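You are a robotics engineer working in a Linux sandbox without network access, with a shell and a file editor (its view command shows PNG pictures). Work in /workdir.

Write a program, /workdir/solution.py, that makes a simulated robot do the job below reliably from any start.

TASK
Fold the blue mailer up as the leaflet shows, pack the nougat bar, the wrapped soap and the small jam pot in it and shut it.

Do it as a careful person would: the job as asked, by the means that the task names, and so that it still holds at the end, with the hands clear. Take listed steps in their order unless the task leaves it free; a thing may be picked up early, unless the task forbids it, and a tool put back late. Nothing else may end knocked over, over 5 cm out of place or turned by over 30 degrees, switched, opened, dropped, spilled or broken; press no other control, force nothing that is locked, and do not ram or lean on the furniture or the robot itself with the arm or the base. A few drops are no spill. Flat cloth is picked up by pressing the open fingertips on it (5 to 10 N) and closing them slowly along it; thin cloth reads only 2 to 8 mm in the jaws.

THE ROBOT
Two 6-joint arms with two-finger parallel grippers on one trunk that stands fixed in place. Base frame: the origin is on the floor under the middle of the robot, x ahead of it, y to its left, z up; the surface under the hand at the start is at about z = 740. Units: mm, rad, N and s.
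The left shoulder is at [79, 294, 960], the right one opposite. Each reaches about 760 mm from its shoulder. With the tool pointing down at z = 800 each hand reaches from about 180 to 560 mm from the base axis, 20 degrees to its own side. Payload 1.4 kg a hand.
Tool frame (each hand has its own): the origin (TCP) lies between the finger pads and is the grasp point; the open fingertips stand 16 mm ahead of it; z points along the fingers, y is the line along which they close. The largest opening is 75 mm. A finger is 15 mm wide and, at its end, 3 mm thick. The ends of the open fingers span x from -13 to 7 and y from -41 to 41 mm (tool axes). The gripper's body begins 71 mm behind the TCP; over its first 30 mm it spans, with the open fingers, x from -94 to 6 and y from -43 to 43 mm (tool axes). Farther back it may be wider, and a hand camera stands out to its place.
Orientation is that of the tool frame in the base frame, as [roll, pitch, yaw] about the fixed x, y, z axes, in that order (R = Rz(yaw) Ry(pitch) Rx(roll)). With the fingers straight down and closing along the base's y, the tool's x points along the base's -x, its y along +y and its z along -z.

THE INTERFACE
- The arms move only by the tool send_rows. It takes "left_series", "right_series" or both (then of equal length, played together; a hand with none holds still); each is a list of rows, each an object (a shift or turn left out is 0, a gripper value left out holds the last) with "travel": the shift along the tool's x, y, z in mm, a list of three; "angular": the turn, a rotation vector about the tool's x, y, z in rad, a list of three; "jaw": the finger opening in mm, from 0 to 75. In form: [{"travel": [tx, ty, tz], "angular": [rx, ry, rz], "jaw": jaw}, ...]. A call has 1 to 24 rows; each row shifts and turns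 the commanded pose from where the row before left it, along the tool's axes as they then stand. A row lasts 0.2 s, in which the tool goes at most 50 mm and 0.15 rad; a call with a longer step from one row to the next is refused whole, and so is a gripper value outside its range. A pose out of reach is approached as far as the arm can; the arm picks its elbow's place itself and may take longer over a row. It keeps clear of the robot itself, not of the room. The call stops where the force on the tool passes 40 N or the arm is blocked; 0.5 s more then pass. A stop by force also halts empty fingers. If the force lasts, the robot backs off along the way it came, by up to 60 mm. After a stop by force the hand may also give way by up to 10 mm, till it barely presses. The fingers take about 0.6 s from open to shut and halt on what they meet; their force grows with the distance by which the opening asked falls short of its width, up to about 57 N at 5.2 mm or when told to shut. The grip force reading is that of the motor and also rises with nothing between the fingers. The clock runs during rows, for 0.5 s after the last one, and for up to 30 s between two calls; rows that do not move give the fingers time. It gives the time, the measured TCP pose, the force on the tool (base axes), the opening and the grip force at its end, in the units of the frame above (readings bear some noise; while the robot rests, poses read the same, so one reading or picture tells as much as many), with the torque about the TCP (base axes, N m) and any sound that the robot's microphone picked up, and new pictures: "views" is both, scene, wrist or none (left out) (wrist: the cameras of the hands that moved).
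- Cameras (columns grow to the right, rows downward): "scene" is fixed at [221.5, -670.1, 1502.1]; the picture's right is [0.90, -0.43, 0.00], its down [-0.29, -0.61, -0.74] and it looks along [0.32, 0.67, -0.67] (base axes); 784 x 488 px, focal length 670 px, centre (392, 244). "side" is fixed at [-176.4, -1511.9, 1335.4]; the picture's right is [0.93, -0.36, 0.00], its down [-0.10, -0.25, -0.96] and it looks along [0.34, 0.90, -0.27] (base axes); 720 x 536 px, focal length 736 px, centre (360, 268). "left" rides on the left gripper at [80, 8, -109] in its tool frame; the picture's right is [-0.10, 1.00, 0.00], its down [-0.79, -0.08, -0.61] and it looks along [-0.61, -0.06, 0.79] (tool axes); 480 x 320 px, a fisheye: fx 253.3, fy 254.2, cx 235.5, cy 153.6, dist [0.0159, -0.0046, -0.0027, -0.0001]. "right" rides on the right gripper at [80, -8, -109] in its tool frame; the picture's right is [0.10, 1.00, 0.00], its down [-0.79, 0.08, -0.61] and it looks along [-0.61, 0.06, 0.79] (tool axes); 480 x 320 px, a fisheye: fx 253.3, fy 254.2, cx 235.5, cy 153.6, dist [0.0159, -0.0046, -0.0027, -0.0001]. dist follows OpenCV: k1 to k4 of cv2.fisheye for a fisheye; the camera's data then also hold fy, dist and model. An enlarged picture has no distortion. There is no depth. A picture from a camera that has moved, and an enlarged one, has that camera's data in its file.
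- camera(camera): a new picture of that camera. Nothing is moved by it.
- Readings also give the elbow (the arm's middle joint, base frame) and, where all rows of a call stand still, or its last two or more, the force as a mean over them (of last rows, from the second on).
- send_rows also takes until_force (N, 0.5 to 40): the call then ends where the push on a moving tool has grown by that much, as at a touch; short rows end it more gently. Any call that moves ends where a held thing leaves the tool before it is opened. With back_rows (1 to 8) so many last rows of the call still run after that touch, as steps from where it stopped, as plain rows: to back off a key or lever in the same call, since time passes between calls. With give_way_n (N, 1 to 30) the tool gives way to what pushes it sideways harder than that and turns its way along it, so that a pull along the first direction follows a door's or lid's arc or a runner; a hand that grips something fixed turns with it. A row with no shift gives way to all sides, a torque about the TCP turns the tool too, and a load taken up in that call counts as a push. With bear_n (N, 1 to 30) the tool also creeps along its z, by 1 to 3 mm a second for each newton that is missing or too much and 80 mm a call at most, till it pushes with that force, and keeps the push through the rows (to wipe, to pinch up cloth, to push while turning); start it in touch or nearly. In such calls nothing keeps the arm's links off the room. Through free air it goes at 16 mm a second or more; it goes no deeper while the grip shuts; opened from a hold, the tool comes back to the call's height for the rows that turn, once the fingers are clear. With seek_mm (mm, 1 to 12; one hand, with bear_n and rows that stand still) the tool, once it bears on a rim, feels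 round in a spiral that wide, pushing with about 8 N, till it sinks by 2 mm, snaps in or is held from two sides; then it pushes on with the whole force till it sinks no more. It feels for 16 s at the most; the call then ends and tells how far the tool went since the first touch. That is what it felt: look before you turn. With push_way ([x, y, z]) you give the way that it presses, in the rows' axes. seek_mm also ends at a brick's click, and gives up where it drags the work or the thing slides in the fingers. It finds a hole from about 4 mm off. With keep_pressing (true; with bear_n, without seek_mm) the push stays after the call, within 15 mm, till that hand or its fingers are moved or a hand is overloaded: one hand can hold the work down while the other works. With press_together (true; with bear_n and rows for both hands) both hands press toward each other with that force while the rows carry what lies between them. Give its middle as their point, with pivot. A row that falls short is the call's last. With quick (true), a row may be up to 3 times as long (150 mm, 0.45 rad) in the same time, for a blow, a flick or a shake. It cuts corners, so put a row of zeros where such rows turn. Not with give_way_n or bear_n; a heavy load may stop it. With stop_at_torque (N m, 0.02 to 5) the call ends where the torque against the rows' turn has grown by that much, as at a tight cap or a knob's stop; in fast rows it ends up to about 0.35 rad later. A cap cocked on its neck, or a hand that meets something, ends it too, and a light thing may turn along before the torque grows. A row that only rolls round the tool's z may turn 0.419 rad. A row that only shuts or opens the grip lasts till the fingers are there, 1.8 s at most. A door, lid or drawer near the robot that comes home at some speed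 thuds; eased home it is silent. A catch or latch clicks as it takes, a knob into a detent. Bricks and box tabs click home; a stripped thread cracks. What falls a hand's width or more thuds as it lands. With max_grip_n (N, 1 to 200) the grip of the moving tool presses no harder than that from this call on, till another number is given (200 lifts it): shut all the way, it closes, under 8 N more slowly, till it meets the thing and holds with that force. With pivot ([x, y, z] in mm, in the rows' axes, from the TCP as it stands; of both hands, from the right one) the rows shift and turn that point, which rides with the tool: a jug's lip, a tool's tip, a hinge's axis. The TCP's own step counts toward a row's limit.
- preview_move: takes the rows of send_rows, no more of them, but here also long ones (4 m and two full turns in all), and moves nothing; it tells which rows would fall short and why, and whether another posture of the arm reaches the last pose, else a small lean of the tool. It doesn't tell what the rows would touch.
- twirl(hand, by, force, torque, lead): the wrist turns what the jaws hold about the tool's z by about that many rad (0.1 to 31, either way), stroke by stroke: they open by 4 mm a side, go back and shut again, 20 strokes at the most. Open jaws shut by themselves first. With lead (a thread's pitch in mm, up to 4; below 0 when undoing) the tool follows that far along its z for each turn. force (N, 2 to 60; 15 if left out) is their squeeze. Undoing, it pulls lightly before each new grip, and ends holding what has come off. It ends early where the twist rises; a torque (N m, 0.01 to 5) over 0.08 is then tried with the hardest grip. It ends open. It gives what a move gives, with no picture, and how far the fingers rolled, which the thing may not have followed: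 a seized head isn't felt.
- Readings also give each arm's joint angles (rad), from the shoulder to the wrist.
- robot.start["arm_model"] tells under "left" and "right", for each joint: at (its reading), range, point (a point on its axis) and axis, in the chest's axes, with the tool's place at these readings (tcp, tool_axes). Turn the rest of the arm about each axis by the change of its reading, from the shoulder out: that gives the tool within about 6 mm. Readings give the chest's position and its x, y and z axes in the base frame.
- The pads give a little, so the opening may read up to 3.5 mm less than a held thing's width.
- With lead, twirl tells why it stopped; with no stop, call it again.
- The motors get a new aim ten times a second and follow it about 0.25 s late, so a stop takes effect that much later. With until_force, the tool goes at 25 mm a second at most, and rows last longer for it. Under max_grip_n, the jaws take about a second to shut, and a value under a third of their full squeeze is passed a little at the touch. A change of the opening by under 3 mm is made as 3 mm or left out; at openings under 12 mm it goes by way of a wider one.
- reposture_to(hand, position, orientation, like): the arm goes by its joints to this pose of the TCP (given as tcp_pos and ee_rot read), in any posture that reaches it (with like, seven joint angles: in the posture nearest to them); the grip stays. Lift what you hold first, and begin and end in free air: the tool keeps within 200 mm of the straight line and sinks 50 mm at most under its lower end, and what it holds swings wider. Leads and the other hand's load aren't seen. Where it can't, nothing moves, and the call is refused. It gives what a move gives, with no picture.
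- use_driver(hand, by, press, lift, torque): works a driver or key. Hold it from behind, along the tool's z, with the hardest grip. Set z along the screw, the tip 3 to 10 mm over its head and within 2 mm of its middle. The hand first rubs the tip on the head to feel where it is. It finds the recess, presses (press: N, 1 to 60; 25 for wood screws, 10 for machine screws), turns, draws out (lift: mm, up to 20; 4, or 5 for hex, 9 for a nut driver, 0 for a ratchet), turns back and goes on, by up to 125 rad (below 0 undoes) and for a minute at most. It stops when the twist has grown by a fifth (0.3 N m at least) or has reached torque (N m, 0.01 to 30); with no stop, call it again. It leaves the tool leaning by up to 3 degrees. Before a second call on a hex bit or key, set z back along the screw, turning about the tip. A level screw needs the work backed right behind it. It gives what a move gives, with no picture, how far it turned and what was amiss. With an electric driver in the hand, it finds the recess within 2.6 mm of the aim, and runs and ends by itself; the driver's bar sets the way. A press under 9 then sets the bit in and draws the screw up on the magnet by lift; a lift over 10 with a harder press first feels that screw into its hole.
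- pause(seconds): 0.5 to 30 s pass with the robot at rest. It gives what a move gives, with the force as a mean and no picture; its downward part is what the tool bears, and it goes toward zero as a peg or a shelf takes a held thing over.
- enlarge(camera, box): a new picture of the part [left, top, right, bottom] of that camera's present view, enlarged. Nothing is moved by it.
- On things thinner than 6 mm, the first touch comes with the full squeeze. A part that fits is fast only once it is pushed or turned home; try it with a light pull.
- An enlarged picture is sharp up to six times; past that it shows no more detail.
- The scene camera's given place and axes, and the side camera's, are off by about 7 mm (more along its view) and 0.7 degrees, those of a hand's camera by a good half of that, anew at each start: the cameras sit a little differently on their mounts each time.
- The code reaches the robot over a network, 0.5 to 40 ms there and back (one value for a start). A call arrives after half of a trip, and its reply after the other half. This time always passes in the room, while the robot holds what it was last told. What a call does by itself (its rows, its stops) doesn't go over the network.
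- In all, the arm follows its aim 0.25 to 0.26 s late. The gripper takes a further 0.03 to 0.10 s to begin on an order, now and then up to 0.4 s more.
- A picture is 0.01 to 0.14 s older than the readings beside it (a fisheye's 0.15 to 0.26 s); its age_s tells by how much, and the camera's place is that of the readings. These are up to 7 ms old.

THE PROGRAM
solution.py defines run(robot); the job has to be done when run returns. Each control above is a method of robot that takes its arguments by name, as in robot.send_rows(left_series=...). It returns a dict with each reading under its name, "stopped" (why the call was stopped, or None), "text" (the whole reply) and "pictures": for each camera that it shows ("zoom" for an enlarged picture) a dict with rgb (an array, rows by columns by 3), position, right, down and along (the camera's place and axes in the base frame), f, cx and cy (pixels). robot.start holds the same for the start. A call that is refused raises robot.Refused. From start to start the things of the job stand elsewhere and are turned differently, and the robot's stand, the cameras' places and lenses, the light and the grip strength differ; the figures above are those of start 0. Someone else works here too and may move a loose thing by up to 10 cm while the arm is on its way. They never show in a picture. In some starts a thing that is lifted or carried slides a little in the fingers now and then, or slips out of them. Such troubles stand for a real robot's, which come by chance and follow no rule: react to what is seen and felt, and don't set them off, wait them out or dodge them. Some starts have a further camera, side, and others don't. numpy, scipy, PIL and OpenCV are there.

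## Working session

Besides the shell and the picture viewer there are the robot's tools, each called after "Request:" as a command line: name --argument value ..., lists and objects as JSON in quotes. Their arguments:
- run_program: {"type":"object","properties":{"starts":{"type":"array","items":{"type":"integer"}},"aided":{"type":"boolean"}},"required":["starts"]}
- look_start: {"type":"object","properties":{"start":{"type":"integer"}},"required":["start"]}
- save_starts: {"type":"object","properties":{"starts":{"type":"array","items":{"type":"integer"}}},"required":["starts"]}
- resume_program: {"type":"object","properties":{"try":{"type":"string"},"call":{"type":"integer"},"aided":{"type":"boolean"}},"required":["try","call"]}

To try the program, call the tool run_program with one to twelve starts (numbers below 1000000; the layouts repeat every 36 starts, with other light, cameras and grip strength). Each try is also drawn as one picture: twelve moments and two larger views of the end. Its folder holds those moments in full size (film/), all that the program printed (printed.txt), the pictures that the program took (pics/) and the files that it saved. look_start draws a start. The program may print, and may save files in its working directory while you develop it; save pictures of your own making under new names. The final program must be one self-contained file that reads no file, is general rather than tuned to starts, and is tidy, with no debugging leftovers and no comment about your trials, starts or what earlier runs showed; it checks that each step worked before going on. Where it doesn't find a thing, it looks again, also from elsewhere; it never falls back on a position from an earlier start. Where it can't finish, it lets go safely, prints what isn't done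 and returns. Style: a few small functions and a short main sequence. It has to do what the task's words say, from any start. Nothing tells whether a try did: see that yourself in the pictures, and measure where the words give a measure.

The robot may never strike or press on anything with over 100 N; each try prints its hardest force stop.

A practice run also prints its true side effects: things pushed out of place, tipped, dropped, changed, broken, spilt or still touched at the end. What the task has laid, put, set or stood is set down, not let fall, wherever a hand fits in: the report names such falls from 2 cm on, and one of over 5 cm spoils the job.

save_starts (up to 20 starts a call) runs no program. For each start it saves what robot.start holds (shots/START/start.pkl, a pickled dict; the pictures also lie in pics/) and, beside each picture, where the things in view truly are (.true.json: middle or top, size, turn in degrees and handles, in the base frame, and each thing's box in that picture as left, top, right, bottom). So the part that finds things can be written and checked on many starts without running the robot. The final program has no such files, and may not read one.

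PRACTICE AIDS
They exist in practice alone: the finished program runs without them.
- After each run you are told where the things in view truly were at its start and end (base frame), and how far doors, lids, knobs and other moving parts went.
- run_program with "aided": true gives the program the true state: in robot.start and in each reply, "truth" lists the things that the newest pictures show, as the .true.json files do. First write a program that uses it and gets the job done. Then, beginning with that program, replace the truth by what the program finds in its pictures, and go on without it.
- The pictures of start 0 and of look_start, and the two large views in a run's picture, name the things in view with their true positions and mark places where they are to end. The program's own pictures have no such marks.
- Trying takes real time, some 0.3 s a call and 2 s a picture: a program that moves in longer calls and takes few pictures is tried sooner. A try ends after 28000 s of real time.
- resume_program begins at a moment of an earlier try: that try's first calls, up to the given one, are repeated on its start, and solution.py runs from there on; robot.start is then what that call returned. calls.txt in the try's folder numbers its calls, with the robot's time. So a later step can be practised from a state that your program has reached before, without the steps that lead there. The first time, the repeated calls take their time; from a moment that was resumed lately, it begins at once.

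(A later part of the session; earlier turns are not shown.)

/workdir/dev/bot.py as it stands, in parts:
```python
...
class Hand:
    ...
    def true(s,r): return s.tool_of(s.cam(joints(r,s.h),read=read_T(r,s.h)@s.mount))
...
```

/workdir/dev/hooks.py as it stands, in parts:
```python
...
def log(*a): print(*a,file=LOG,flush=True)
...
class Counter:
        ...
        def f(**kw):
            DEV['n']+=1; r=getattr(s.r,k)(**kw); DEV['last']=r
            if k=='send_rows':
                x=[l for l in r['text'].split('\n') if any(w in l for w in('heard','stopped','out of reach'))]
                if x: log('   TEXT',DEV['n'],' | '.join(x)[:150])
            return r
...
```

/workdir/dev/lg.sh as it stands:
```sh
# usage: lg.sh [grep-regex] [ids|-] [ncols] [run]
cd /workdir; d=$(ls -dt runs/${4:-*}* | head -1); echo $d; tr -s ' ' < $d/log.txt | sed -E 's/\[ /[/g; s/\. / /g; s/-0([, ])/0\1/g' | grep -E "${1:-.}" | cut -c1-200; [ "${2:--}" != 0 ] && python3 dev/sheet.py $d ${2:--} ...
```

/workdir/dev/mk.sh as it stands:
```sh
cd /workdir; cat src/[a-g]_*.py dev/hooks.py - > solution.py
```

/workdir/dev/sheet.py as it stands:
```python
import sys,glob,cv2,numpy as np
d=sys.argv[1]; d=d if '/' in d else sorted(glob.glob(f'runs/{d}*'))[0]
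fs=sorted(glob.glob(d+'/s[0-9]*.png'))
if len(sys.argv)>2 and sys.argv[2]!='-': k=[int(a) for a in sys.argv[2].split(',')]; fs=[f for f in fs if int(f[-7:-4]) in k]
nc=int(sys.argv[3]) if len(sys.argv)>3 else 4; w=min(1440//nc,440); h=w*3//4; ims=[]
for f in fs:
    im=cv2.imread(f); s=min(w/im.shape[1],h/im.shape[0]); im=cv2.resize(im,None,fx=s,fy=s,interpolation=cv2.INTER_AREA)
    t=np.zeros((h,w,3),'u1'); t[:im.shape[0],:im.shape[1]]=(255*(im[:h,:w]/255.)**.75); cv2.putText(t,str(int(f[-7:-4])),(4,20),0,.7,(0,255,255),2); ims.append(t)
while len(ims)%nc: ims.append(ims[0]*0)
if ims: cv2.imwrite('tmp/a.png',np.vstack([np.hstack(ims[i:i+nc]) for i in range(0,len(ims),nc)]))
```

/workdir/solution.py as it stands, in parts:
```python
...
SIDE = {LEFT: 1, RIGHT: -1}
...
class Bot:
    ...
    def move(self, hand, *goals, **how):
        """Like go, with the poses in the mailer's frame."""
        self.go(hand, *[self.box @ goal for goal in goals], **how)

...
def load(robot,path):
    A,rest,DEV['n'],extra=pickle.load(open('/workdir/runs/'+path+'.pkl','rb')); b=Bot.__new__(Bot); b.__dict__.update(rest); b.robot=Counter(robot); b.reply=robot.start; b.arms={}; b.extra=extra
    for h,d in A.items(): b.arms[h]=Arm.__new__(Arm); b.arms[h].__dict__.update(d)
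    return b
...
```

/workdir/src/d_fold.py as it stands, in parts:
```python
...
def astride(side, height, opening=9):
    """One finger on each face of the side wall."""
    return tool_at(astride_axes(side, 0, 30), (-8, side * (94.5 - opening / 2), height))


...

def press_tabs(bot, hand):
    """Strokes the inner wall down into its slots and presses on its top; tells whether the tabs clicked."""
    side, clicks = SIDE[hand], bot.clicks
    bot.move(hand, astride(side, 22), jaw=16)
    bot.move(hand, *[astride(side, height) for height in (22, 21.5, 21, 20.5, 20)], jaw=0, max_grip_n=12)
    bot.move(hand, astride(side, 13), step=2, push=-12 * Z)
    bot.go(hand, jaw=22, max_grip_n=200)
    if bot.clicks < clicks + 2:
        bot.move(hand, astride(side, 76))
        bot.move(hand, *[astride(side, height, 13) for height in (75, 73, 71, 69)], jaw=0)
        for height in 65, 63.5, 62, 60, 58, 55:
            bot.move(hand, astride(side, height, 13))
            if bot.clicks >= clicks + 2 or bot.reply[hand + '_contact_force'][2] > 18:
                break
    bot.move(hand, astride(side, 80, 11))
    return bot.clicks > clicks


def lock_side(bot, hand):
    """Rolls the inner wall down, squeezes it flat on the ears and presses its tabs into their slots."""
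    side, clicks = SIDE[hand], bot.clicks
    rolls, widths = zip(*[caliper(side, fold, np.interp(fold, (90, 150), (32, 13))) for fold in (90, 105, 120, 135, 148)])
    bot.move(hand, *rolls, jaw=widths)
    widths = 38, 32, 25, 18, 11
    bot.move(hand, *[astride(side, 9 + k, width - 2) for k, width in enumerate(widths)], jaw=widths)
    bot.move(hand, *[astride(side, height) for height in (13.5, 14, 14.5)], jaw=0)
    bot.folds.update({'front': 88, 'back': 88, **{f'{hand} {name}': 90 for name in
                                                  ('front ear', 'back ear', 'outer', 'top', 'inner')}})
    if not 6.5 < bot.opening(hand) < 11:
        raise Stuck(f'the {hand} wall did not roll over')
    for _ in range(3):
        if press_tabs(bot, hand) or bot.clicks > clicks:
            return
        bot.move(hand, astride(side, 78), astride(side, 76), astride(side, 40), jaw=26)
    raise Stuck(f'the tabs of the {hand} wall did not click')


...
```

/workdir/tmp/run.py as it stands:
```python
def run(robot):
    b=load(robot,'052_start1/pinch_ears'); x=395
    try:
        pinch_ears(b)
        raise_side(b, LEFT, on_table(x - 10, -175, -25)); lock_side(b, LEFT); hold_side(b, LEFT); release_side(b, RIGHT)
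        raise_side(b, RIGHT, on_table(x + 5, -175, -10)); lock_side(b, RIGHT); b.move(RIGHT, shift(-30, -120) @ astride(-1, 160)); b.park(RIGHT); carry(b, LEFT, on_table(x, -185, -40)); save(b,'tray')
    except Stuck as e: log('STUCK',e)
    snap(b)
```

Request:
resume_program --try "054_start1" --call 67 --aided true

```text
start 1: the program ran to its end; ended at 92 s after 3 calls; force stops 1, the hardest at 55 N; side effects: gift mailer front is still touched; picture: runs/055_start1/film.png
truly, at the start (base frame, mm): blue mailer middle [357.0, -116.0, 741.0], turned -90.0 degrees; nougat bar middle [606.0, 113.0, 748.0], turned 103.0 degrees; blue mailer inside top [361.0, -116.0, 743.0], turned -90.0 degrees; wrapped soap middle [484.0, 109.0, 750.0], turned -23.0 degrees; small jam pot middle [332.0, 160.0, 755.0], turned -97.0 degrees; blue mailer front wall middle [270.0, -116.0, 741.0], turned to 0.0 degrees (shut 90.0, open 0.0); blue mailer right front ear middle [271.0, -231.0, 741.0], turned to -0.0 degrees (shut 90.0, open 0.0); blue mailer right outer wall middle [356.0, -240.0, 741.0], turned to -0.0 degrees (shut 90.0, open 0.0); blue mailer left front ear middle [272.0, -1.0, 741.0], turned to -0.0 degrees (shut 90.0, open 0.0); blue mailer back wall middle [444.0, -117.0, 741.0], turned to -0.0 degrees (shut 90.0, open 0.0); blue mailer left outer wall middle [358.0, 8.0, 741.0], turned to -0.0 degrees (shut 90.0, open 0.0); blue mailer right wall top middle [356.0, -274.0, 741.0], turned to 0.0 degrees (shut 90.0, open 0.0); blue mailer right back ear middle [442.0, -232.0, 741.0], turned to 0.0 degrees (shut 90.0, open 0.0); blue mailer left wall top middle [358.0, 42.0, 741.0], turned to 0.0 degrees (shut 90.0, open 0.0);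 blue mailer right inner wall middle [356.0, -307.0, 741.0], turned to 0.0 degrees (shut 90.0, open 0.0); blue mailer left back ear middle [443.0, -2.0, 741.0], turned to 0.0 degrees (shut 90.0, open 0.0)
truly, at the end (base frame, mm): blue mailer middle [356.0, -117.0, 742.0], turned -90.0 degrees; nougat bar middle [606.0, 113.0, 748.0], turned 103.0 degrees; blue mailer inside top [360.0, -117.0, 743.0], turned -90.0 degrees; wrapped soap middle [484.0, 109.0, 750.0], turned -23.0 degrees; small jam pot middle [332.0, 160.0, 755.0], turned -97.0 degrees; blue mailer front wall middle [270.0, -117.0, 748.0], turned to 13.0 degrees (shut 90.0, open 0.0); blue mailer right front ear middle [271.0, -232.0, 748.0], turned to 0.0 degrees (shut 90.0, open 0.0); blue mailer right outer wall middle [356.0, -241.0, 742.0], turned to 0.0 degrees (shut 90.0, open 0.0); blue mailer left front ear middle [272.0, -2.0, 748.0], turned to 0.0 degrees (shut 90.0, open 0.0); blue mailer right wall top middle [356.0, -275.0, 742.0], turned to -0.0 degrees (shut 90.0, open 0.0); blue mailer back wall middle [444.0, -118.0, 742.0], turned to -0.1 degrees (shut 90.0, open 0.0); blue mailer left outer wall middle [357.0, 7.0, 742.0], turned to 0.0 degrees (shut 90.0, open 0.0); blue mailer right inner wall middle [356.0, -308.0, 742.0], turned to -0.0 degrees (shut 90.0, open 0.0); blue mailer right back ear middle [442.0, -232.0, 742.0], turned to 0.0 degrees (shut 90.0, open 0.0); blue mailer left wall top middle [357.0, 41.0, 742.0], turned to -0.0 degrees (shut 90.0, open 0.0); blue mailer left back ear middle [443.0, -3.0, 742.0], turned to 0.0 degrees (shut 90.0, open 0.0)
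truly, parts that move: blue mailer front wall turns from 90 (shut) to 0 (open) degrees: 0 at the start, 0 to 50.6 on the way, 13 at the end; blue mailer right front ear turns from 90 (shut) to 0 (open) degrees: -0 at the start, -0 to -0 on the way, 0 at the end; blue mailer right outer wall turns from 90 (shut) to 0 (open) degrees: -0 at the start, -0 to -0 on the way, 0 at the end; blue mailer left front ear turns from 90 (shut) to 0 (open) degrees: -0 at the start, -0 to -0 on the way, 0 at the end; blue mailer back wall turns from 90 (shut) to 0 (open) degrees: -0 at the start, -0.1 to -0 on the way, -0.1 at the end; blue mailer left outer wall turns from 90 (shut) to 0 (open) degrees: -0 at the start, -0 to -0 on the way, 0 at the end; blue mailer right wall top turns from 90 (shut) to 0 (open) degrees: 0 at the start, 0 to 0 on the way, -0 at the end; blue mailer right back ear turns from 90 (shut) to 0 (open) degrees: 0 at the start, 0 to 0 on the way, 0 at the end
```

```bash
cd /workdir; head -3 runs/054_start1/calls.txt; tail -3 runs/054_start1/calls.txt; sh dev/lg.sh . 0 | cut -c1-150
```

```text
1 1.2 s pause
2 1.2 s camera
3 2.4 s pause
177 286.6 s send_rows
178 286.7 s camera
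179 286.7 s enlarge
runs/055_start1
SAVED lock_side_right at call 166
 TEXT 167 stopped in row 4 (right hand): the force on the tool passed its limit at 55 N (the readings are from after the stop); the commanded pose is 
167 r 92 lock_side to -138,5,17 e 0,0,0 F 0,0,10 w 61.7 | fw=13 [356,-117,1] y0 t0
FAIL Blocked('the right hand met something')
STUCK the right hand met something
 SNAP 1 fw=13 [356,-117,1] y0 t0
```

Request:
resume_program --try "054_start1" --call 166 --aided true

```text
start 1: the program ran to its end; ended at 283 s after 10 calls; force stops 1, the hardest at 42 N; side effects: gift mailer right side is still touched; gift mailer right inner is still touched; gift mailer left side is still touched; gift mailer left inner is still touched; picture: runs/056_start1/film.png
truly, at the start (base frame, mm): blue mailer middle [357.0, -116.0, 741.0], turned -90.0 degrees; nougat bar middle [606.0, 113.0, 748.0], turned 103.0 degrees; blue mailer inside top [361.0, -116.0, 743.0], turned -90.0 degrees; wrapped soap middle [484.0, 109.0, 750.0], turned -23.0 degrees; small jam pot middle [332.0, 160.0, 755.0], turned -97.0 degrees; blue mailer front wall middle [270.0, -116.0, 741.0], turned to 0.0 degrees (shut 90.0, open 0.0); blue mailer right front ear middle [271.0, -231.0, 741.0], turned to -0.0 degrees (shut 90.0, open 0.0); blue mailer right outer wall middle [356.0, -240.0, 741.0], turned to -0.0 degrees (shut 90.0, open 0.0); blue mailer left front ear middle [272.0, -1.0, 741.0], turned to -0.0 degrees (shut 90.0, open 0.0); blue mailer back wall middle [444.0, -117.0, 741.0], turned to -0.0 degrees (shut 90.0, open 0.0); blue mailer left outer wall middle [358.0, 8.0, 741.0], turned to -0.0 degrees (shut 90.0, open 0.0); blue mailer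 right wall top middle [356.0, -274.0, 741.0], turned to 0.0 degrees (shut 90.0, open 0.0); blue mailer right back ear middle [442.0, -232.0, 741.0], turned to 0.0 degrees (shut 90.0, open 0.0); blue mailer left wall top middle [358.0, 42.0, 741.0], turned to 0.0 degrees (shut 90.0, open 0.0); blue mailer right inner wall middle [356.0, -307.0, 741.0], turned to 0.0 degrees (shut 90.0, open 0.0); blue mailer left back ear middle [443.0, -2.0, 741.0], turned to 0.0 degrees (shut 90.0, open 0.0)
truly, at the end (base frame, mm): blue mailer middle [398.0, -175.0, 742.0], turned -100.0 degrees; nougat bar middle [606.0, 113.0, 748.0], turned 103.0 degrees; blue mailer inside top [402.0, -176.0, 743.0], turned -100.0 degrees; wrapped soap middle [484.0, 110.0, 750.0], turned -22.0 degrees; small jam pot middle [332.0, 160.0, 755.0], turned -97.0 degrees; blue mailer right inner wall middle [382.0, -261.0, 773.0], turned to 98.9 degrees (shut 90.0, open 0.0); blue mailer right outer wall middle [381.0, -267.0, 772.0], turned to 89.9 degrees (shut 90.0, open 0.0); blue mailer left inner wall middle [413.0, -90.0, 774.0], turned to 99.3 degrees (shut 90.0, open 0.0); blue mailer left outer wall middle [415.0, -84.0, 772.0], turned to 90.1 degrees (shut 90.0, open 0.0); blue mailer right front ear middle [349.0, -258.0, 771.0], turned to 89.5 degrees (shut 90.0, open 0.0); blue mailer left front ear middle [382.0, -81.0, 772.0], turned to 89.6 degrees (shut 90.0, open 0.0); blue mailer left wall top middle [414.0, -87.0, 803.0], turned to 81.1 degrees (shut 90.0, open 0.0); blue mailer right wall top middle [381.0, -264.0, 803.0], turned to 81.5 degrees (shut 90.0, open 0.0); blue mailer right back ear middle [413.0, -270.0, 771.0], turned to 89.5 degrees (shut 90.0, open 0.0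); blue mailer left back ear middle [446.0, -93.0, 772.0], turned to 89.6 degrees (shut 90.0, open 0.0); blue mailer front wall middle [341.0, -165.0, 772.0], turned to 88.1 degrees (shut 90.0, open 0.0)
truly, parts that move: blue mailer front wall turns from 90 (shut) to 0 (open) degrees: 0 at the start, 0 to 91.5 on the way, 88.1 at the end; blue mailer right front ear turns from 90 (shut) to 0 (open) degrees: -0 at the start, -1.3 to 172 on the way, 89.5 at the end; blue mailer right outer wall turns from 90 (shut) to 0 (open) degrees: -0 at the start, -0 to 90.4 on the way, 89.9 at the end; blue mailer left front ear turns from 90 (shut) to 0 (open) degrees: -0 at the start, -1.3 to 166.6 on the way, 89.6 at the end; blue mailer back wall turns from 90 (shut) to 0 (open) degrees: -0 at the start, -0 to 91.8 on the way, 87 at the end; blue mailer left outer wall turns from 90 (shut) to 0 (open) degrees: -0 at the start, -0 to 90.5 on the way, 90.1 at the end; blue mailer right wall top turns from 90 (shut) to 0 (open) degrees: 0 at the start, 0 to 99 on the way, 81.5 at the end; blue mailer right back ear turns from 90 (shut) to 0 (open) degrees: 0 at the start, -1.3 to 172 on the way, 89.5 at the end
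```

```bash
cd /workdir; sh dev/lg.sh . 0 | cut -c1-150
```

```text
runs/056_start1
SAVED lock_side_right at call 166
167 r 272 lock_side to -8,-77,17 e 4,1,2 F -1,-2,5 w 34.3 | riw=50 liw=99 lwt=81 rwt=99 fw=87 [397,-174,0] y-10 t0
 TEXT 168 stopped in row 6 (right hand): the held thing left the tool; the commanded pose is now the measured one
170 r 277 lock_side to -8,-90,13 e 0,2,0 F -1,0,0 w 11.5 | liw=99 riw=109 lwt=81 rwt=70 fw=87 [397,-174,0] y-10 t0
171 r 278 lock_side to -8,-90,15 e -1,1,-1 F 3,1,0 w 8.4 | liw=99 riw=109 lwt=81 rwt=71 fw=87 [397,-175,1] y-11 t0
172 r 279 press_tabs to -8,-90,22 e 0,0,-1 F -1,-1,-3 w 15.6 | riw=105 liw=99 lwt=81 rwt=74 fw=87 [397,-175,0] y-11 t0
173 r 281 press_tabs to -8,-90,20 e -1,0,1 F -2,0,4 w 8.9 | riw=105 liw=99 lwt=81 rwt=75 fw=87 [397,-175,0] y-11 t0
 TEXT 174 heard: click, click | stopped in row 4 (right hand): the force on the tool passed its limit at 42 N (the readings are from after the stop); 
174 r 283 press_tabs to -7,-90,19 e 0,0,0 F -6,-2,13 w 8.9 | riw=99 liw=99 lwt=81 rwt=82 [398,-175,1] y-10 t0
FAIL Blocked('the right hand met something')
STUCK the right hand met something
 SNAP 1 riw=99 liw=99 lwt=81 rwt=82 [398,-175,1] y-10 t0
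```

```bash
cd /workdir; python3 - <<'E'
s=open('src/d_fold.py').read()
a=s.index("def press_tabs"); b=s.index("def lock_side")
s=s[:a]+'''def sink_till_click(bot, hand, goals):
    """Goes down through the poses until the push gets firm; tells whether there was a click on the way."""
    clicks = bot.clicks
    for goal in goals:
        bot.move(hand, goal)
        if bot.clicks >= clicks + 2 or bot.reply[hand + '_contact_force'][2] > 18:
            break
    return bot.clicks >= clicks + 2


def press_tabs(bot, hand):
    """Strokes the inner wall down into its slots and, if its tabs don't both click, presses on its top."""
    side = SIDE[hand]
    bot.move(hand, astride(side, 22), jaw=16)
    bot.move(hand, *[astride(side, height) for height in (22, 21.5, 21, 20.5, 20)], jaw=0, max_grip_n=10)
    home = sink_till_click(bot, hand, [astride(side, height) for height in (18, 16.5, 15, 13, 11)])
    bot.move(hand, astride(side, 19), astride(side, 20), astride(side, 21), astride(side, 76), jaw=22, max_grip_n=200)
    if not home:
        bot.move(hand, *[astride(side, height, 13) for height in (75, 73, 71, 69)], jaw=0)
        sink_till_click(bot, hand, [astride(side, height, 13) for height in (65, 63.5, 62, 60, 58, 55)])
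        bot.move(hand, astride(side, 80, 11))


'''+s[b:]
s=s.replace("""        if press_tabs(bot, hand) or bot.clicks > clicks:
            return
""","""        press_tabs(bot, hand)
        if bot.clicks > clicks:
            return
""")
open('src/d_fold.py','w').write(s)
E
sed -n '/^def run/,$p' solution.py > tmp/run.py; sh dev/mk.sh < tmp/run.py; python3 - <<'E'
import pickle
L=pickle.load(open('/workdir/tmp/lay2.pkl','rb'))
print(L[0].keys() if isinstance(L,(list,dict)) else L)
for i in range(36):
    l=L[i]; print(i,' | '.join(f"{n.split()[-1][:3]} {l[n][0][0]:.0f},{l[n][0][1]:.0f},{l[n][1]:.0f}" for n in('blue mailer','nougat bar','wrapped soap','small jam pot')))
E
```

```text
dict_keys(['blue mailer', 'nougat bar', 'wrapped soap', 'small jam pot'])
0 mai 346,-114,-109 | bar 480,195,162 | soa 369,214,94 | pot 298,192,128
1 mai 357,-116,-90 | bar 606,113,103 | soa 484,109,-23 | pot 332,160,-97
2 mai 333,-110,-89 | bar 518,203,-71 | soa 417,172,162 | pot 238,189,41
3 mai 326,-225,-81 | bar 386,136,98 | soa 327,90,95 | pot 241,167,-102
4 mai 441,-288,-115 | bar 515,36,166 | soa 416,-19,17 | pot 340,20,104
5 mai 448,-145,-76 | bar 642,175,-28 | soa 467,172,91 | pot 606,101,90
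6 mai 442,-148,-97 | bar 647,109,25 | soa 545,145,156 | pot 462,127,-52
7 mai 463,-234,-98 | bar 375,46,15 | soa 508,44,-66 | pot 357,123,-169
8 mai 456,-181,-95 | bar 486,140,116 | soa 684,50,136 | pot 680,146,-144
9 mai 318,-105,-128 | bar 407,189,-56 | soa 219,210,26 | pot 326,184,-81
10 mai 474,-308,-117 | bar 711,-30,100 | soa 497,14,66 | pot 417,-14,-51
11 mai 442,-174,-101 | bar 494,120,67 | soa 675,66,96 | pot 560,26,-177
12 mai 382,-133,-85 | bar 709,197,-157 | soa 549,117,129 | pot 385,209,110
13 mai 434,-195,-101 | bar 609,118,167 | soa 506,79,-102 | pot 393,58,103
14 mai 340,-13,-85 | bar 656,179,156 | soa 426,208,-96 | pot 552,200,-74
15 mai 395,-182,-105 | bar 430,151,-146 | soa 596,156,19 | pot 519,116,-74
16 mai 425,-99,-119 | bar 448,190,6 | soa 566,181,-170 | pot 300,142,-18
17 mai 449,-270,-117 | bar 525,37,130 | soa 680,-16,54 | pot 420,53,148
18 mai 336,-187,-70 | bar 547,151,19 | soa 360,107,169 | pot 275,160,-59
19 mai 381,-303,-71 | bar 452,-13,-91 | soa 354,19,-147 | pot 553,20,0
20 mai 453,-168,-74 | bar 361,110,152 | soa 556,84,-143 | pot 401,185,-101
21 mai 482,-168,-59 | bar 624,104,9 | soa 482,64,-88 | pot 396,137,-25
22 mai 390,-164,-57 | bar 546,125,122 | soa 418,125,22 | pot 300,171,-115
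23 mai 476,-27,-123 | bar 618,273,-73 | soa 621,179,69 | pot 426,239,30
24 mai 468,-321,-71 | bar 713,8,112 | soa 512,6,34 | pot 486,124,117
25 mai 378,-53,-72 | bar 436,246,-145 | soa 343,228,-178 | pot 263,235,93
26 mai 363,-165,-90 | bar 685,118,179 | soa 355,151,-17 | pot 492,150,-62
27 mai 424,-146,-40 | bar 572,187,148 | soa 340,123,9 | pot 447,122,-174
28 mai 446,-189,-73 | bar 519,48,-75 | soa 701,28,-56 | pot 445,53,-178
29 mai 480,-230,-83 | bar 700,3,-179 | soa 390,33,-30 | pot 517,113,152
30 mai 416,-180,-72 | bar 581,104,-57 | soa 493,86,-165 | pot 389,103,106
31 mai 470,-162,-65 | bar 624,239,172 | soa 580,126,-58 | pot 476,186,5
32 mai 352,-162,-102 | bar 567,146,-50 | soa 366,173,-132 | pot 274,244,48
33 mai 352,-233,-112 | bar 465,32,20 | soa 586,8,45 | pot 321,22,31
34 mai 350,-266,-77 | bar 335,14,176 | soa 580,0,98 | pot 492,96,-47
35 mai 425,-181,-101 | bar 761,147,-63 | soa 453,91,-162 | pot 591,83,-2
```

Request:
resume_program --try "054_start1" --call 166 --aided true

```text
start 1: the program ran to its end; ended at 292 s after 19 calls; force stops 0; side effects: gift mailer left side is still touched; gift mailer left inner is still touched; picture: runs/057_start1/film.png
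truly, at the start (base frame, mm): blue mailer middle [357.0, -116.0, 741.0], turned -90.0 degrees; nougat bar middle [606.0, 113.0, 748.0], turned 103.0 degrees; blue mailer inside top [361.0, -116.0, 743.0], turned -90.0 degrees; wrapped soap middle [484.0, 109.0, 750.0], turned -23.0 degrees; small jam pot middle [332.0, 160.0, 755.0], turned -97.0 degrees; blue mailer front wall middle [270.0, -116.0, 741.0], turned to 0.0 degrees (shut 90.0, open 0.0); blue mailer right front ear middle [271.0, -231.0, 741.0], turned to -0.0 degrees (shut 90.0, open 0.0); blue mailer right outer wall middle [356.0, -240.0, 741.0], turned to -0.0 degrees (shut 90.0, open 0.0); blue mailer left front ear middle [272.0, -1.0, 741.0], turned to -0.0 degrees (shut 90.0, open 0.0); blue mailer back wall middle [444.0, -117.0, 741.0], turned to -0.0 degrees (shut 90.0, open 0.0); blue mailer left outer wall middle [358.0, 8.0, 741.0], turned to -0.0 degrees (shut 90.0, open 0.0); blue mailer right wall top middle [356.0, -274.0, 741.0], turned to 0.0 degrees (shut 90.0, open 0.0); blue mailer right back ear middle [442.0, -232.0, 741.0], turned to 0.0 degrees (shut 90.0, open 0.0); blue mailer left wall top middle [358.0, 42.0, 741.0], turned to 0.0 degrees (shut 90.0, open 0.0); blue mailer right inner wall middle [356.0, -307.0, 741.0], turned to 0.0 degrees (shut 90.0, open 0.0); blue mailer left back ear middle [443.0, -2.0, 741.0], turned to 0.0 degrees (shut 90.0, open 0.0)
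truly, at the end (base frame, mm): blue mailer middle [390.0, -187.0, 742.0], turned -131.0 degrees; nougat bar middle [606.0, 113.0, 748.0], turned 103.0 degrees; blue mailer inside top [393.0, -190.0, 743.0], turned -131.0 degrees; wrapped soap middle [484.0, 110.0, 750.0], turned -22.0 degrees; small jam pot middle [332.0, 160.0, 755.0], turned -97.0 degrees; blue mailer left inner wall middle [447.0, -121.0, 774.0], turned to 99.4 degrees (shut 90.0, open 0.0); blue mailer left outer wall middle [451.0, -116.0, 772.0], turned to 89.9 degrees (shut 90.0, open 0.0); blue mailer left front ear middle [425.0, -98.0, 771.0], turned to 89.5 degrees (shut 90.0, open 0.0); blue mailer left wall top middle [449.0, -119.0, 803.0], turned to 81.0 degrees (shut 90.0, open 0.0); blue mailer left back ear middle [473.0, -139.0, 771.0], turned to 89.5 degrees (shut 90.0, open 0.0); blue mailer front wall middle [347.0, -150.0, 772.0], turned to 88.9 degrees (shut 90.0, open 0.0); blue mailer left lid wing middle [503.0, -146.0, 858.0], turned to 0.0 degrees (shut 90.0, open 0.0); blue mailer back wall middle [434.0, -224.0, 772.0], turned to 88.9 degrees (shut 90.0, open 0.0); blue mailer right lid wing middle [367.0, -305.0, 858.0], turned to 0.1 degrees (shut 90.0, open 0.0); blue mailer lid middle [435.0, -225.0, 857.0], turned to 0.1 degrees (shut 90.0, open 0.0); blue mailer right inner wall middle [334.0, -253.0, 774.0], turned to 97.7 degrees (shut 90.0, open 0.0)
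truly, parts that move: blue mailer front wall turns from 90 (shut) to 0 (open) degrees: 0 at the start, 0 to 138.4 on the way, 88.9 at the end; blue mailer right front ear turns from 90 (shut) to 0 (open) degrees: -0 at the start, -2.8 to 172 on the way, 89.5 at the end; blue mailer right outer wall turns from 90 (shut) to 0 (open) degrees: -0 at the start, -1.2 to 90.4 on the way, 89.6 at the end; blue mailer left front ear turns from 90 (shut) to 0 (open) degrees: -0 at the start, -2.8 to 166.6 on the way, 89.5 at the end; blue mailer back wall turns from 90 (shut) to 0 (open) degrees: -0 at the start, -0.2 to 91.8 on the way, 88.9 at the end; blue mailer left outer wall turns from 90 (shut) to 0 (open) degrees: -0 at the start, -6.1 to 90.5 on the way, 89.9 at the end; blue mailer right wall top turns from 90 (shut) to 0 (open) degrees: 0 at the start, 0 to 99 on the way, 81.6 at the end; blue mailer right back ear turns from 90 (shut) to 0 (open) degrees: 0 at the start, -1.4 to 172 on the way, 89.5 at the end
```

```bash
cd /workdir; sh dev/lg.sh 'press|sink|TEXT|carry|SAVED|FAIL' 0 | cut -c1-150; python3 - <<'E'
import cv2,numpy as np,json
ims=[]
for i in (0,3,8,14,21,29):
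    ims.append(cv2.imread(f'/workdir/shots/{i}/pics/'+[f for f in __import__('os').listdir(f'/workdir/shots/{i}/pics') if f.endswith('scene.png')][0]))
cv2.imwrite('/workdir/tmp/a.png',cv2.resize(np.vstack([np.hstack(ims[:3]),np.hstack(ims[3:])]),None,fx=.75,fy=.75,interpolation=cv2.INTER_AREA))
E
```

```text
runs/057_start1
SAVED lock_side_right at call 166
 TEXT 168 stopped in row 6 (right hand): the held thing left the tool; the commanded pose is now the measured one
172 r 278 press_tabs to -8,-90,22 e -1,0,0 F -1,-1,-3 w 15.6 | liw=99 riw=101 lwt=81 rwt=78 fw=87 [397,-175,0] y-11 t0
173 r 280 press_tabs to -8,-90,20 e -1,0,1 F -6,0,4 w 8.9 | riw=101 liw=99 lwt=81 rwt=79 fw=87 [397,-175,0] y-11 t0
174 r 281 sink_till_click to -8,-90,18 e -1,0,3 F -8,0,15 w 8.9 | riw=101 liw=99 lwt=81 rwt=79 fw=87 [397,-175,0] y-11 t0
175 r 282 sink_till_click to -8,-90,17 e -1,0,4 F -6,2,20 w 8.9 | riw=101 liw=99 lwt=81 rwt=79 fw=87 [397,-175,0] y-11 t0
176 r 283 press_tabs to -8,-90,76 e 0,0,-2 F 3,1,-2 w 21.8 | liw=99 lwt=81 rwt=79 riw=100 [397,-175,0] y-11 t0
177 r 284 press_tabs to -8,-88,69 e 0,0,0 F 0,0,2 w 0.0 | liw=99 rwt=79 lwt=81 riw=100 [397,-175,0] y-11 t0
 TEXT 178 heard: click, click
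178 r 285 sink_till_click to -8,-88,65 e -1,-1,1 F -2,0,6 w 0.0 | liw=99 rwt=82 lwt=81 riw=98 [397,-175,0] y-11 t0
179 r 286 press_tabs to -8,-89,80 e -1,0,-1 F 1,0,-4 w 0.0 | liw=99 lwt=81 rwt=82 riw=98 [397,-175,0] y-11 t0
182 l 291 carry to 35,71,30 e -3,2,-2 F 5,-4,-1 w 8.6 | liw=99 lwt=81 riw=98 [389,-186,2] y-40 t1
183 l 292 carry to -8,90,24 e -2,0,-1 F -10,1,8 w 8.6 | liw=99 lwt=81 riw=98 [390,-187,1] y-41 t0
SAVED tray at call 183
```

View /workdir/tmp/a.png

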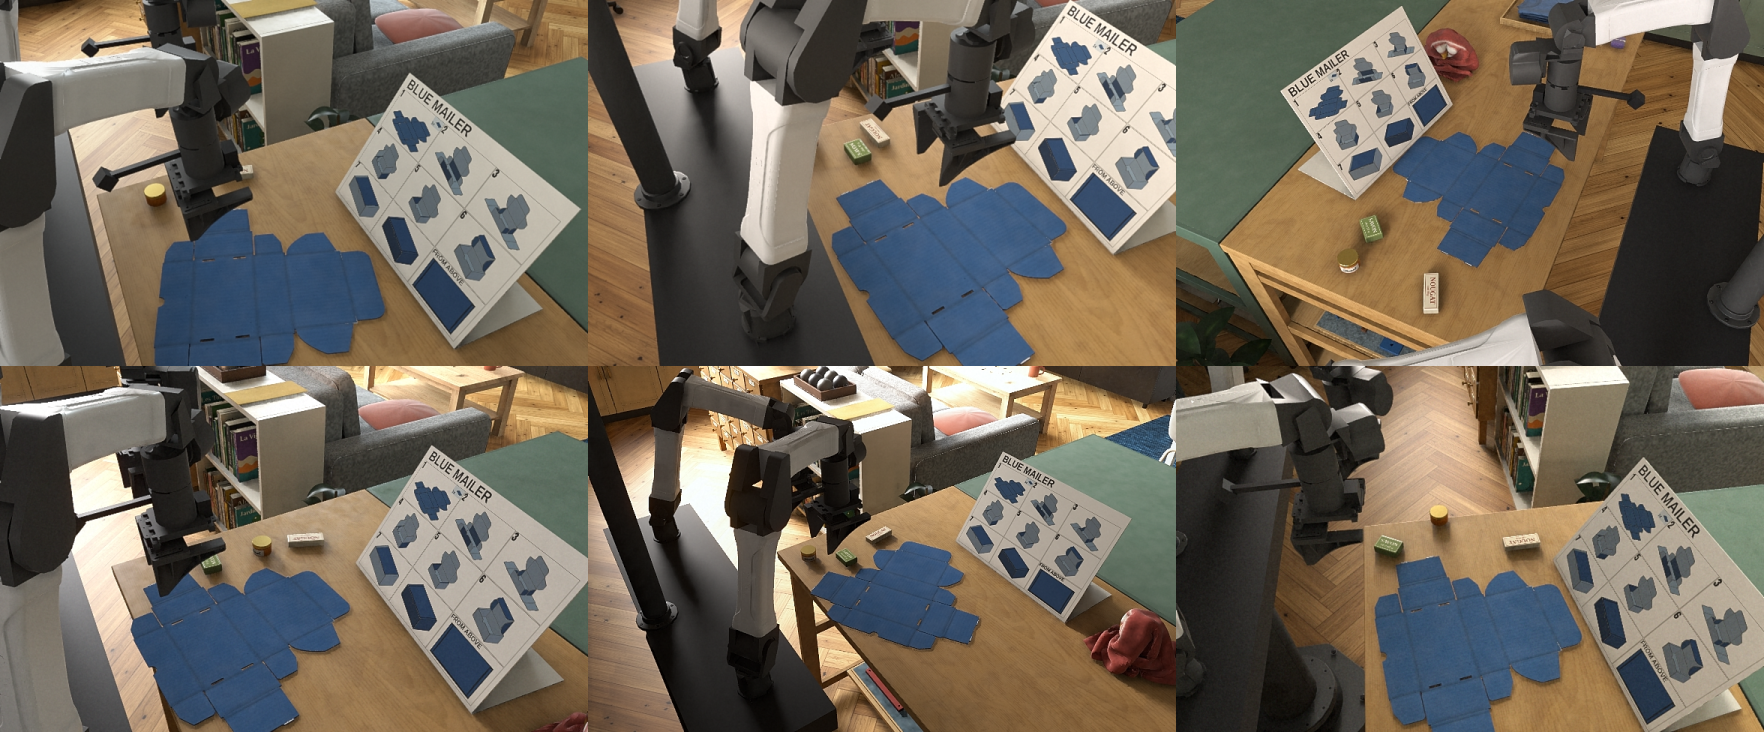

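```bash
cd /workdir; ls shots/0/pics; python3 - <<'E'
import cv2,numpy as np,json,glob
rows={'nougat bar':[],'wrapped soap':[],'small jam pot':[]}
for i in range(36):
    f=glob.glob(f'/workdir/shots/{i}/pics/*left.png')[0]; im=cv2.imread(f); T=json.load(open(f[:-4]+'.true.json'))
    T=T if isinstance(T,list) else T['things']
    for t in T:
        if t['name'] in rows:
            l,tp,r,b=t['box']; cx,cy=(l+r)//2,(tp+b)//2
            c=cv2.getRectSubPix(im,(80,80),(float(cx),float(cy))); rows[t['name']].append(cv2.resize(c,None,fx=1.4,fy=1.4,interpolation=cv2.INTER_CUBIC))
print({k:len(v) for k,v in rows.items()}); print(t)
out=[]
for v in rows.values():
    v=(v+[v[0]*0]*30)[:28]; out+=[np.hstack(v[:14]),np.hstack(v[14:])]
cv2.imwrite('/workdir/tmp/a.png',np.vstack(out))
E
```

```text
000_left.json
000_left.png
000_left.true.json
000_right.json
000_right.png
000_right.true.json
000_scene.json
000_scene.png
000_scene.true.json
000_side.json
000_side.png
000_side.true.jsonTraceback (most recent call last):
  File "<stdin>", line 8, in <module>
KeyError: 'box'
```

View /workdir/tmp/a.png

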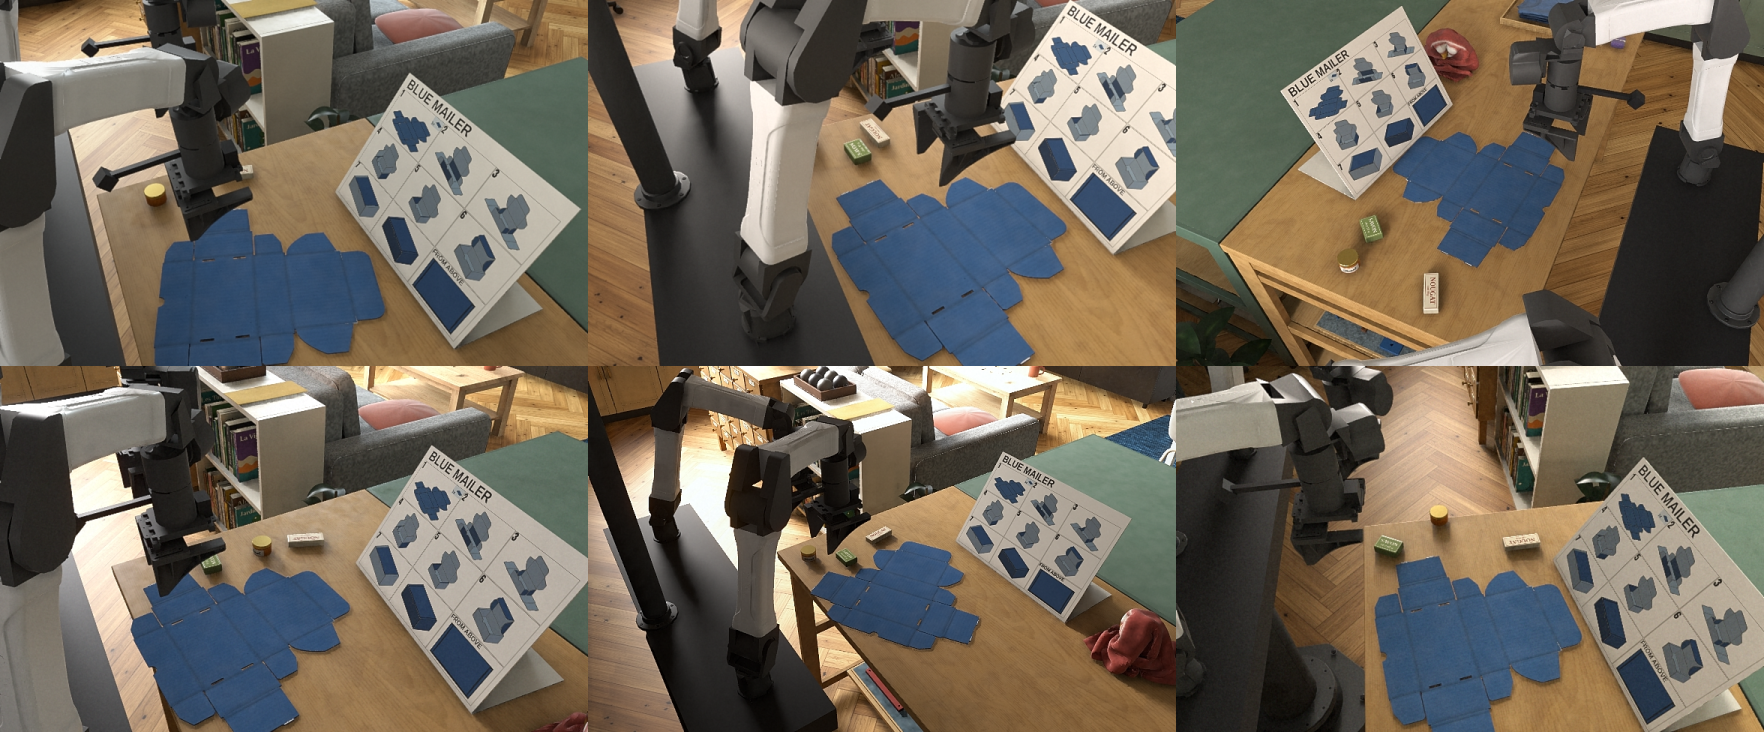

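```bash
cd /workdir; python3 - <<'E'
import cv2,numpy as np,json,glob
rows={'nougat bar':[],'wrapped soap':[],'small jam pot':[]}
for i in range(36):
    f=glob.glob(f'/workdir/shots/{i}/pics/*left.png')[0]; im=cv2.imread(f); T=json.load(open(f[:-4]+'.true.json'))
    T=T if isinstance(T,list) else T['things']
    for t in T:
        if t['name'] in rows:
            key=[k for k in t if 'box' in k][0]; last=t
            l,tp,r,b=t[key]; cx,cy=(l+r)//2,(tp+b)//2
            c=cv2.getRectSubPix(im,(80,80),(float(cx),float(cy))); rows[t['name']].append(cv2.resize(c,None,fx=1.4,fy=1.4,interpolation=cv2.INTER_CUBIC))
print({k:len(v) for k,v in rows.items()}); print(last)
out=[]
for v in rows.values():
    v=(v+[v[0]*0]*30)[:28]; out+=[np.hstack(v[:14]),np.hstack(v[14:])]
cv2.imwrite('/workdir/tmp/b.png',np.vstack(out))
E
```

```text
Traceback (most recent call last):
  File "<stdin>", line 8, in <module>
IndexError: list index out of range
```

```bash
cd /workdir; python3 - <<'E'
import cv2,numpy as np,json,glob
rows={'nougat bar':[],'wrapped soap':[],'small jam pot':[]}
for i in range(36):
    f=glob.glob(f'/workdir/shots/{i}/pics/*left.png')[0]; im=cv2.imread(f); T=json.load(open(f[:-4]+'.true.json'))
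    T=T if isinstance(T,list) else T['things']
    for t in T:
        if t['name'] in rows:
            key=[k for k in t if isinstance(t[k],list) and len(t[k])==4][0]; last=t
            l,tp,r,b=t[key]; cx,cy=(l+r)//2,(tp+b)//2
            c=cv2.getRectSubPix(im,(80,80),(float(cx),float(cy))); rows[t['name']].append(cv2.resize(c,None,fx=1.4,fy=1.4,interpolation=cv2.INTER_CUBIC))
print({k:len(v) for k,v in rows.items()}); print(last)
out=[]
for v in rows.values():
    v=(v+[v[0]*0]*30)[:28]; out+=[np.hstack(v[:14]),np.hstack(v[14:])]
cv2.imwrite('/workdir/tmp/b.png',np.vstack(out))
E
```

```text
Traceback (most recent call last):
  File "<stdin>", line 8, in <module>
IndexError: list index out of range
```

View /workdir/tmp/b.png

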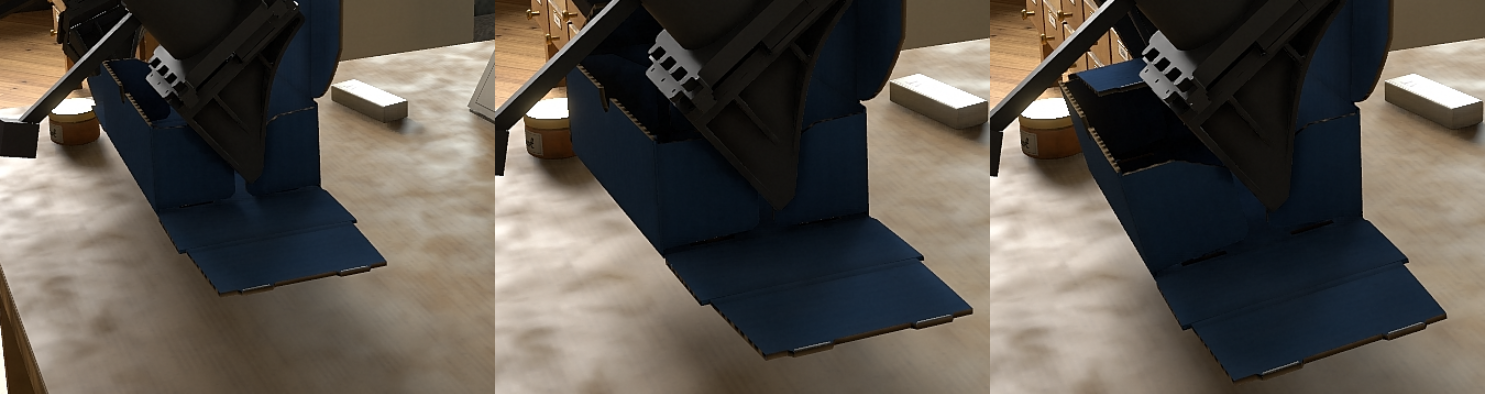

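```bash
cd /workdir; python3 -c "
import json;T=json.load(open('shots/1/pics/000_left.true.json'));print(type(T));T=T if isinstance(T,list) else T['things'];print([t for t in T if 'mailer' not in t['name']])"
```

```text
<class 'dict'>
[{'name': 'nougat bar', 'centre': [606.0, 113.0, 748.0], 'size': [85.0, 30.0, 17.0], 'yaw': 103.0, 'tilt': 0, 'foot_top_z': [740.0, 757.0], 'box': [207, 179, 247, 202]}, {'name': 'wrapped soap', 'centre': [484.0, 109.0, 750.0], 'size': [58.0, 40.0, 20.0], 'yaw': -23.0, 'tilt': 0, 'foot_top_z': [740.0, 760.0], 'box': [202, 132, 229, 164]}, {'name': 'small jam pot', 'centre': [332.0, 160.0, 755.0], 'size': [45.0, 45.0, 30.0], 'yaw': -97.0, 'tilt': 0, 'foot_top_z': [740.0, 770.0], 'box': [215, 53, 244, 84]}]
```

```bash
cd /workdir; rm -f tmp/b.png; python3 - <<'E'
import cv2,numpy as np,json,glob
rows={'nougat bar':[],'wrapped soap':[],'small jam pot':[]}
for i in range(36):
    f=glob.glob(f'/workdir/shots/{i}/pics/*left.png')[0]; im=cv2.imread(f); T=json.load(open(f[:-4]+'.true.json'))['things']
    for t in T:
        if t['name'] in rows and 'box' in t:
            l,tp,r,b=t['box']; cx,cy=(l+r)//2,(tp+b)//2
            c=cv2.getRectSubPix(im,(80,80),(float(cx),float(cy))); rows[t['name']].append(cv2.resize(c,None,fx=1.4,fy=1.4,interpolation=cv2.INTER_CUBIC))
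print({k:len(v) for k,v in rows.items()})
out=[]
for v in rows.values():
    v=(v+[v[0]*0]*30)[:28]; out+=[np.hstack(v[:14]),np.hstack(v[14:])]
cv2.imwrite('/workdir/tmp/b.png',np.vstack(out))
E
```

```text
{'nougat bar': 33, 'wrapped soap': 35, 'small jam pot': 35}
```

View /workdir/tmp/b.png

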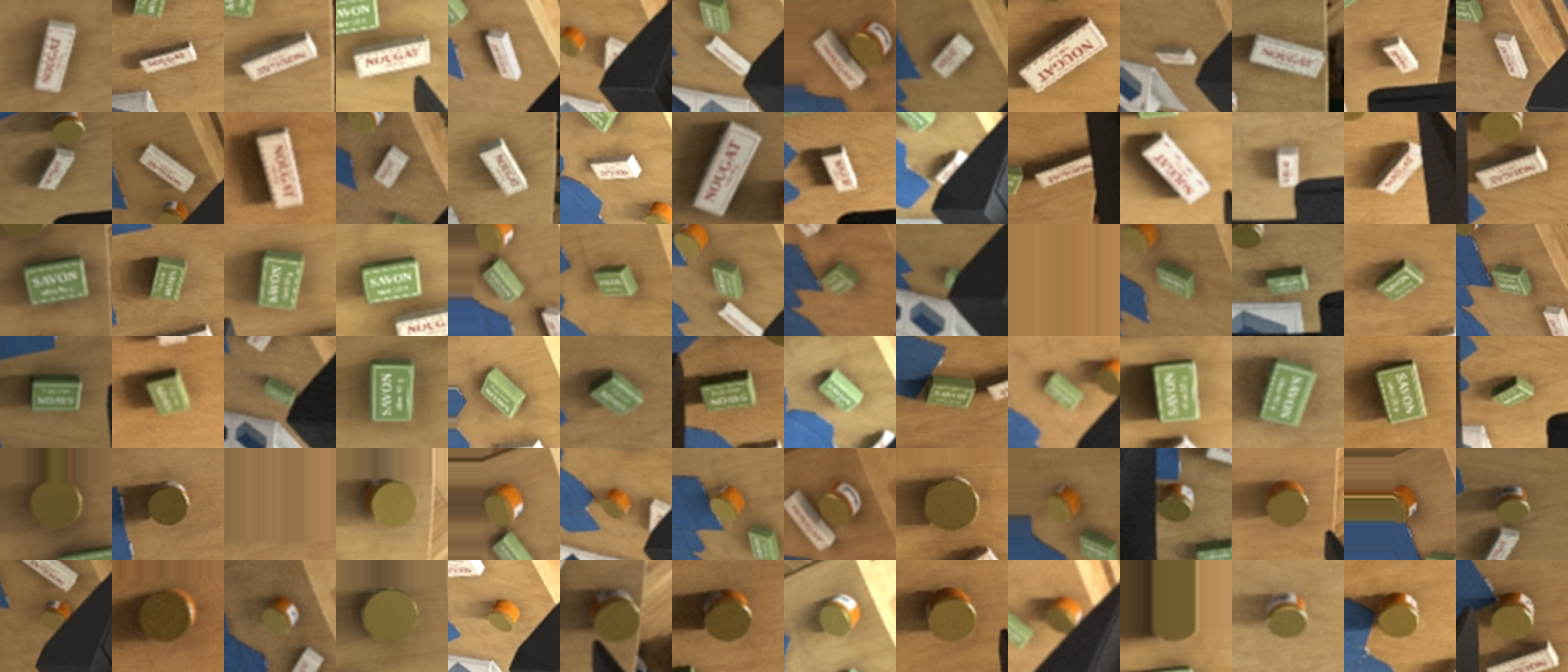

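```bash
cd /workdir; python3 - <<'E'
import cv2,numpy as np,json,glob
np.set_printoptions(precision=2,suppress=True,linewidth=200)
S={'nougat bar':[],'wrapped soap':[],'small jam pot':[]}; TB=[]
def feat(c): c=np.log(c+6.); return np.stack([c[...,0]-c[...,1],c[...,1]-c[...,2],c[...,1]],-1)
for i in range(36):
    f=glob.glob(f'/workdir/shots/{i}/pics/*left.png')[0]; im=cv2.GaussianBlur(cv2.imread(f)[...,::-1].astype('f4'),(0,0),1); T=json.load(open(f[:-4]+'.true.json'))['things']; F=feat(im)
    for t in T:
        if t['name'] in S and 'box' in t:
            l,tp,r,b=t['box']; cx,cy=(l+r)//2,(tp+b)//2+(3 if 'jam' in t['name'] else 0)
            if not(30<cx<450 and 30<cy<165): continue
            tab=np.median(F[cy-30:cy+30,cx-30:cx+30].reshape(-1,3),0); TB.append(tab)
            S[t['name']].append(np.median(F[cy-3:cy+4,cx-3:cx+4].reshape(-1,3),0)-tab)
for k,v in list(S.items())+[('table',TB)]: print(k,len(v)); print(np.percentile(v,[0,10,50,90,100],axis=0).T)
E
```

```text
nougat bar 10
[[-0.16 -0.13 -0.1  -0.07 -0.07]
 [-0.34 -0.32 -0.3  -0.26 -0.2 ]
 [ 0.27  0.28  0.31  0.39  0.45]]
wrapped soap 17
[[-0.33 -0.33 -0.31 -0.29 -0.28]
 [-0.14 -0.1  -0.04 -0.01  0.  ]
 [ 0.15  0.15  0.21  0.28  0.37]]
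small jam pot 14
[[-0.08 -0.07 -0.06 -0.04 -0.04]
 [ 0.19  0.2   0.22  0.24  0.27]
 [-0.37 -0.25 -0.14  0.04  0.1 ]]
table 41
[[0.17 0.2  0.23 0.3  0.34]
 [0.31 0.4  0.44 0.5  0.52]
 [4.51 4.63 4.8  4.98 5.09]]
```

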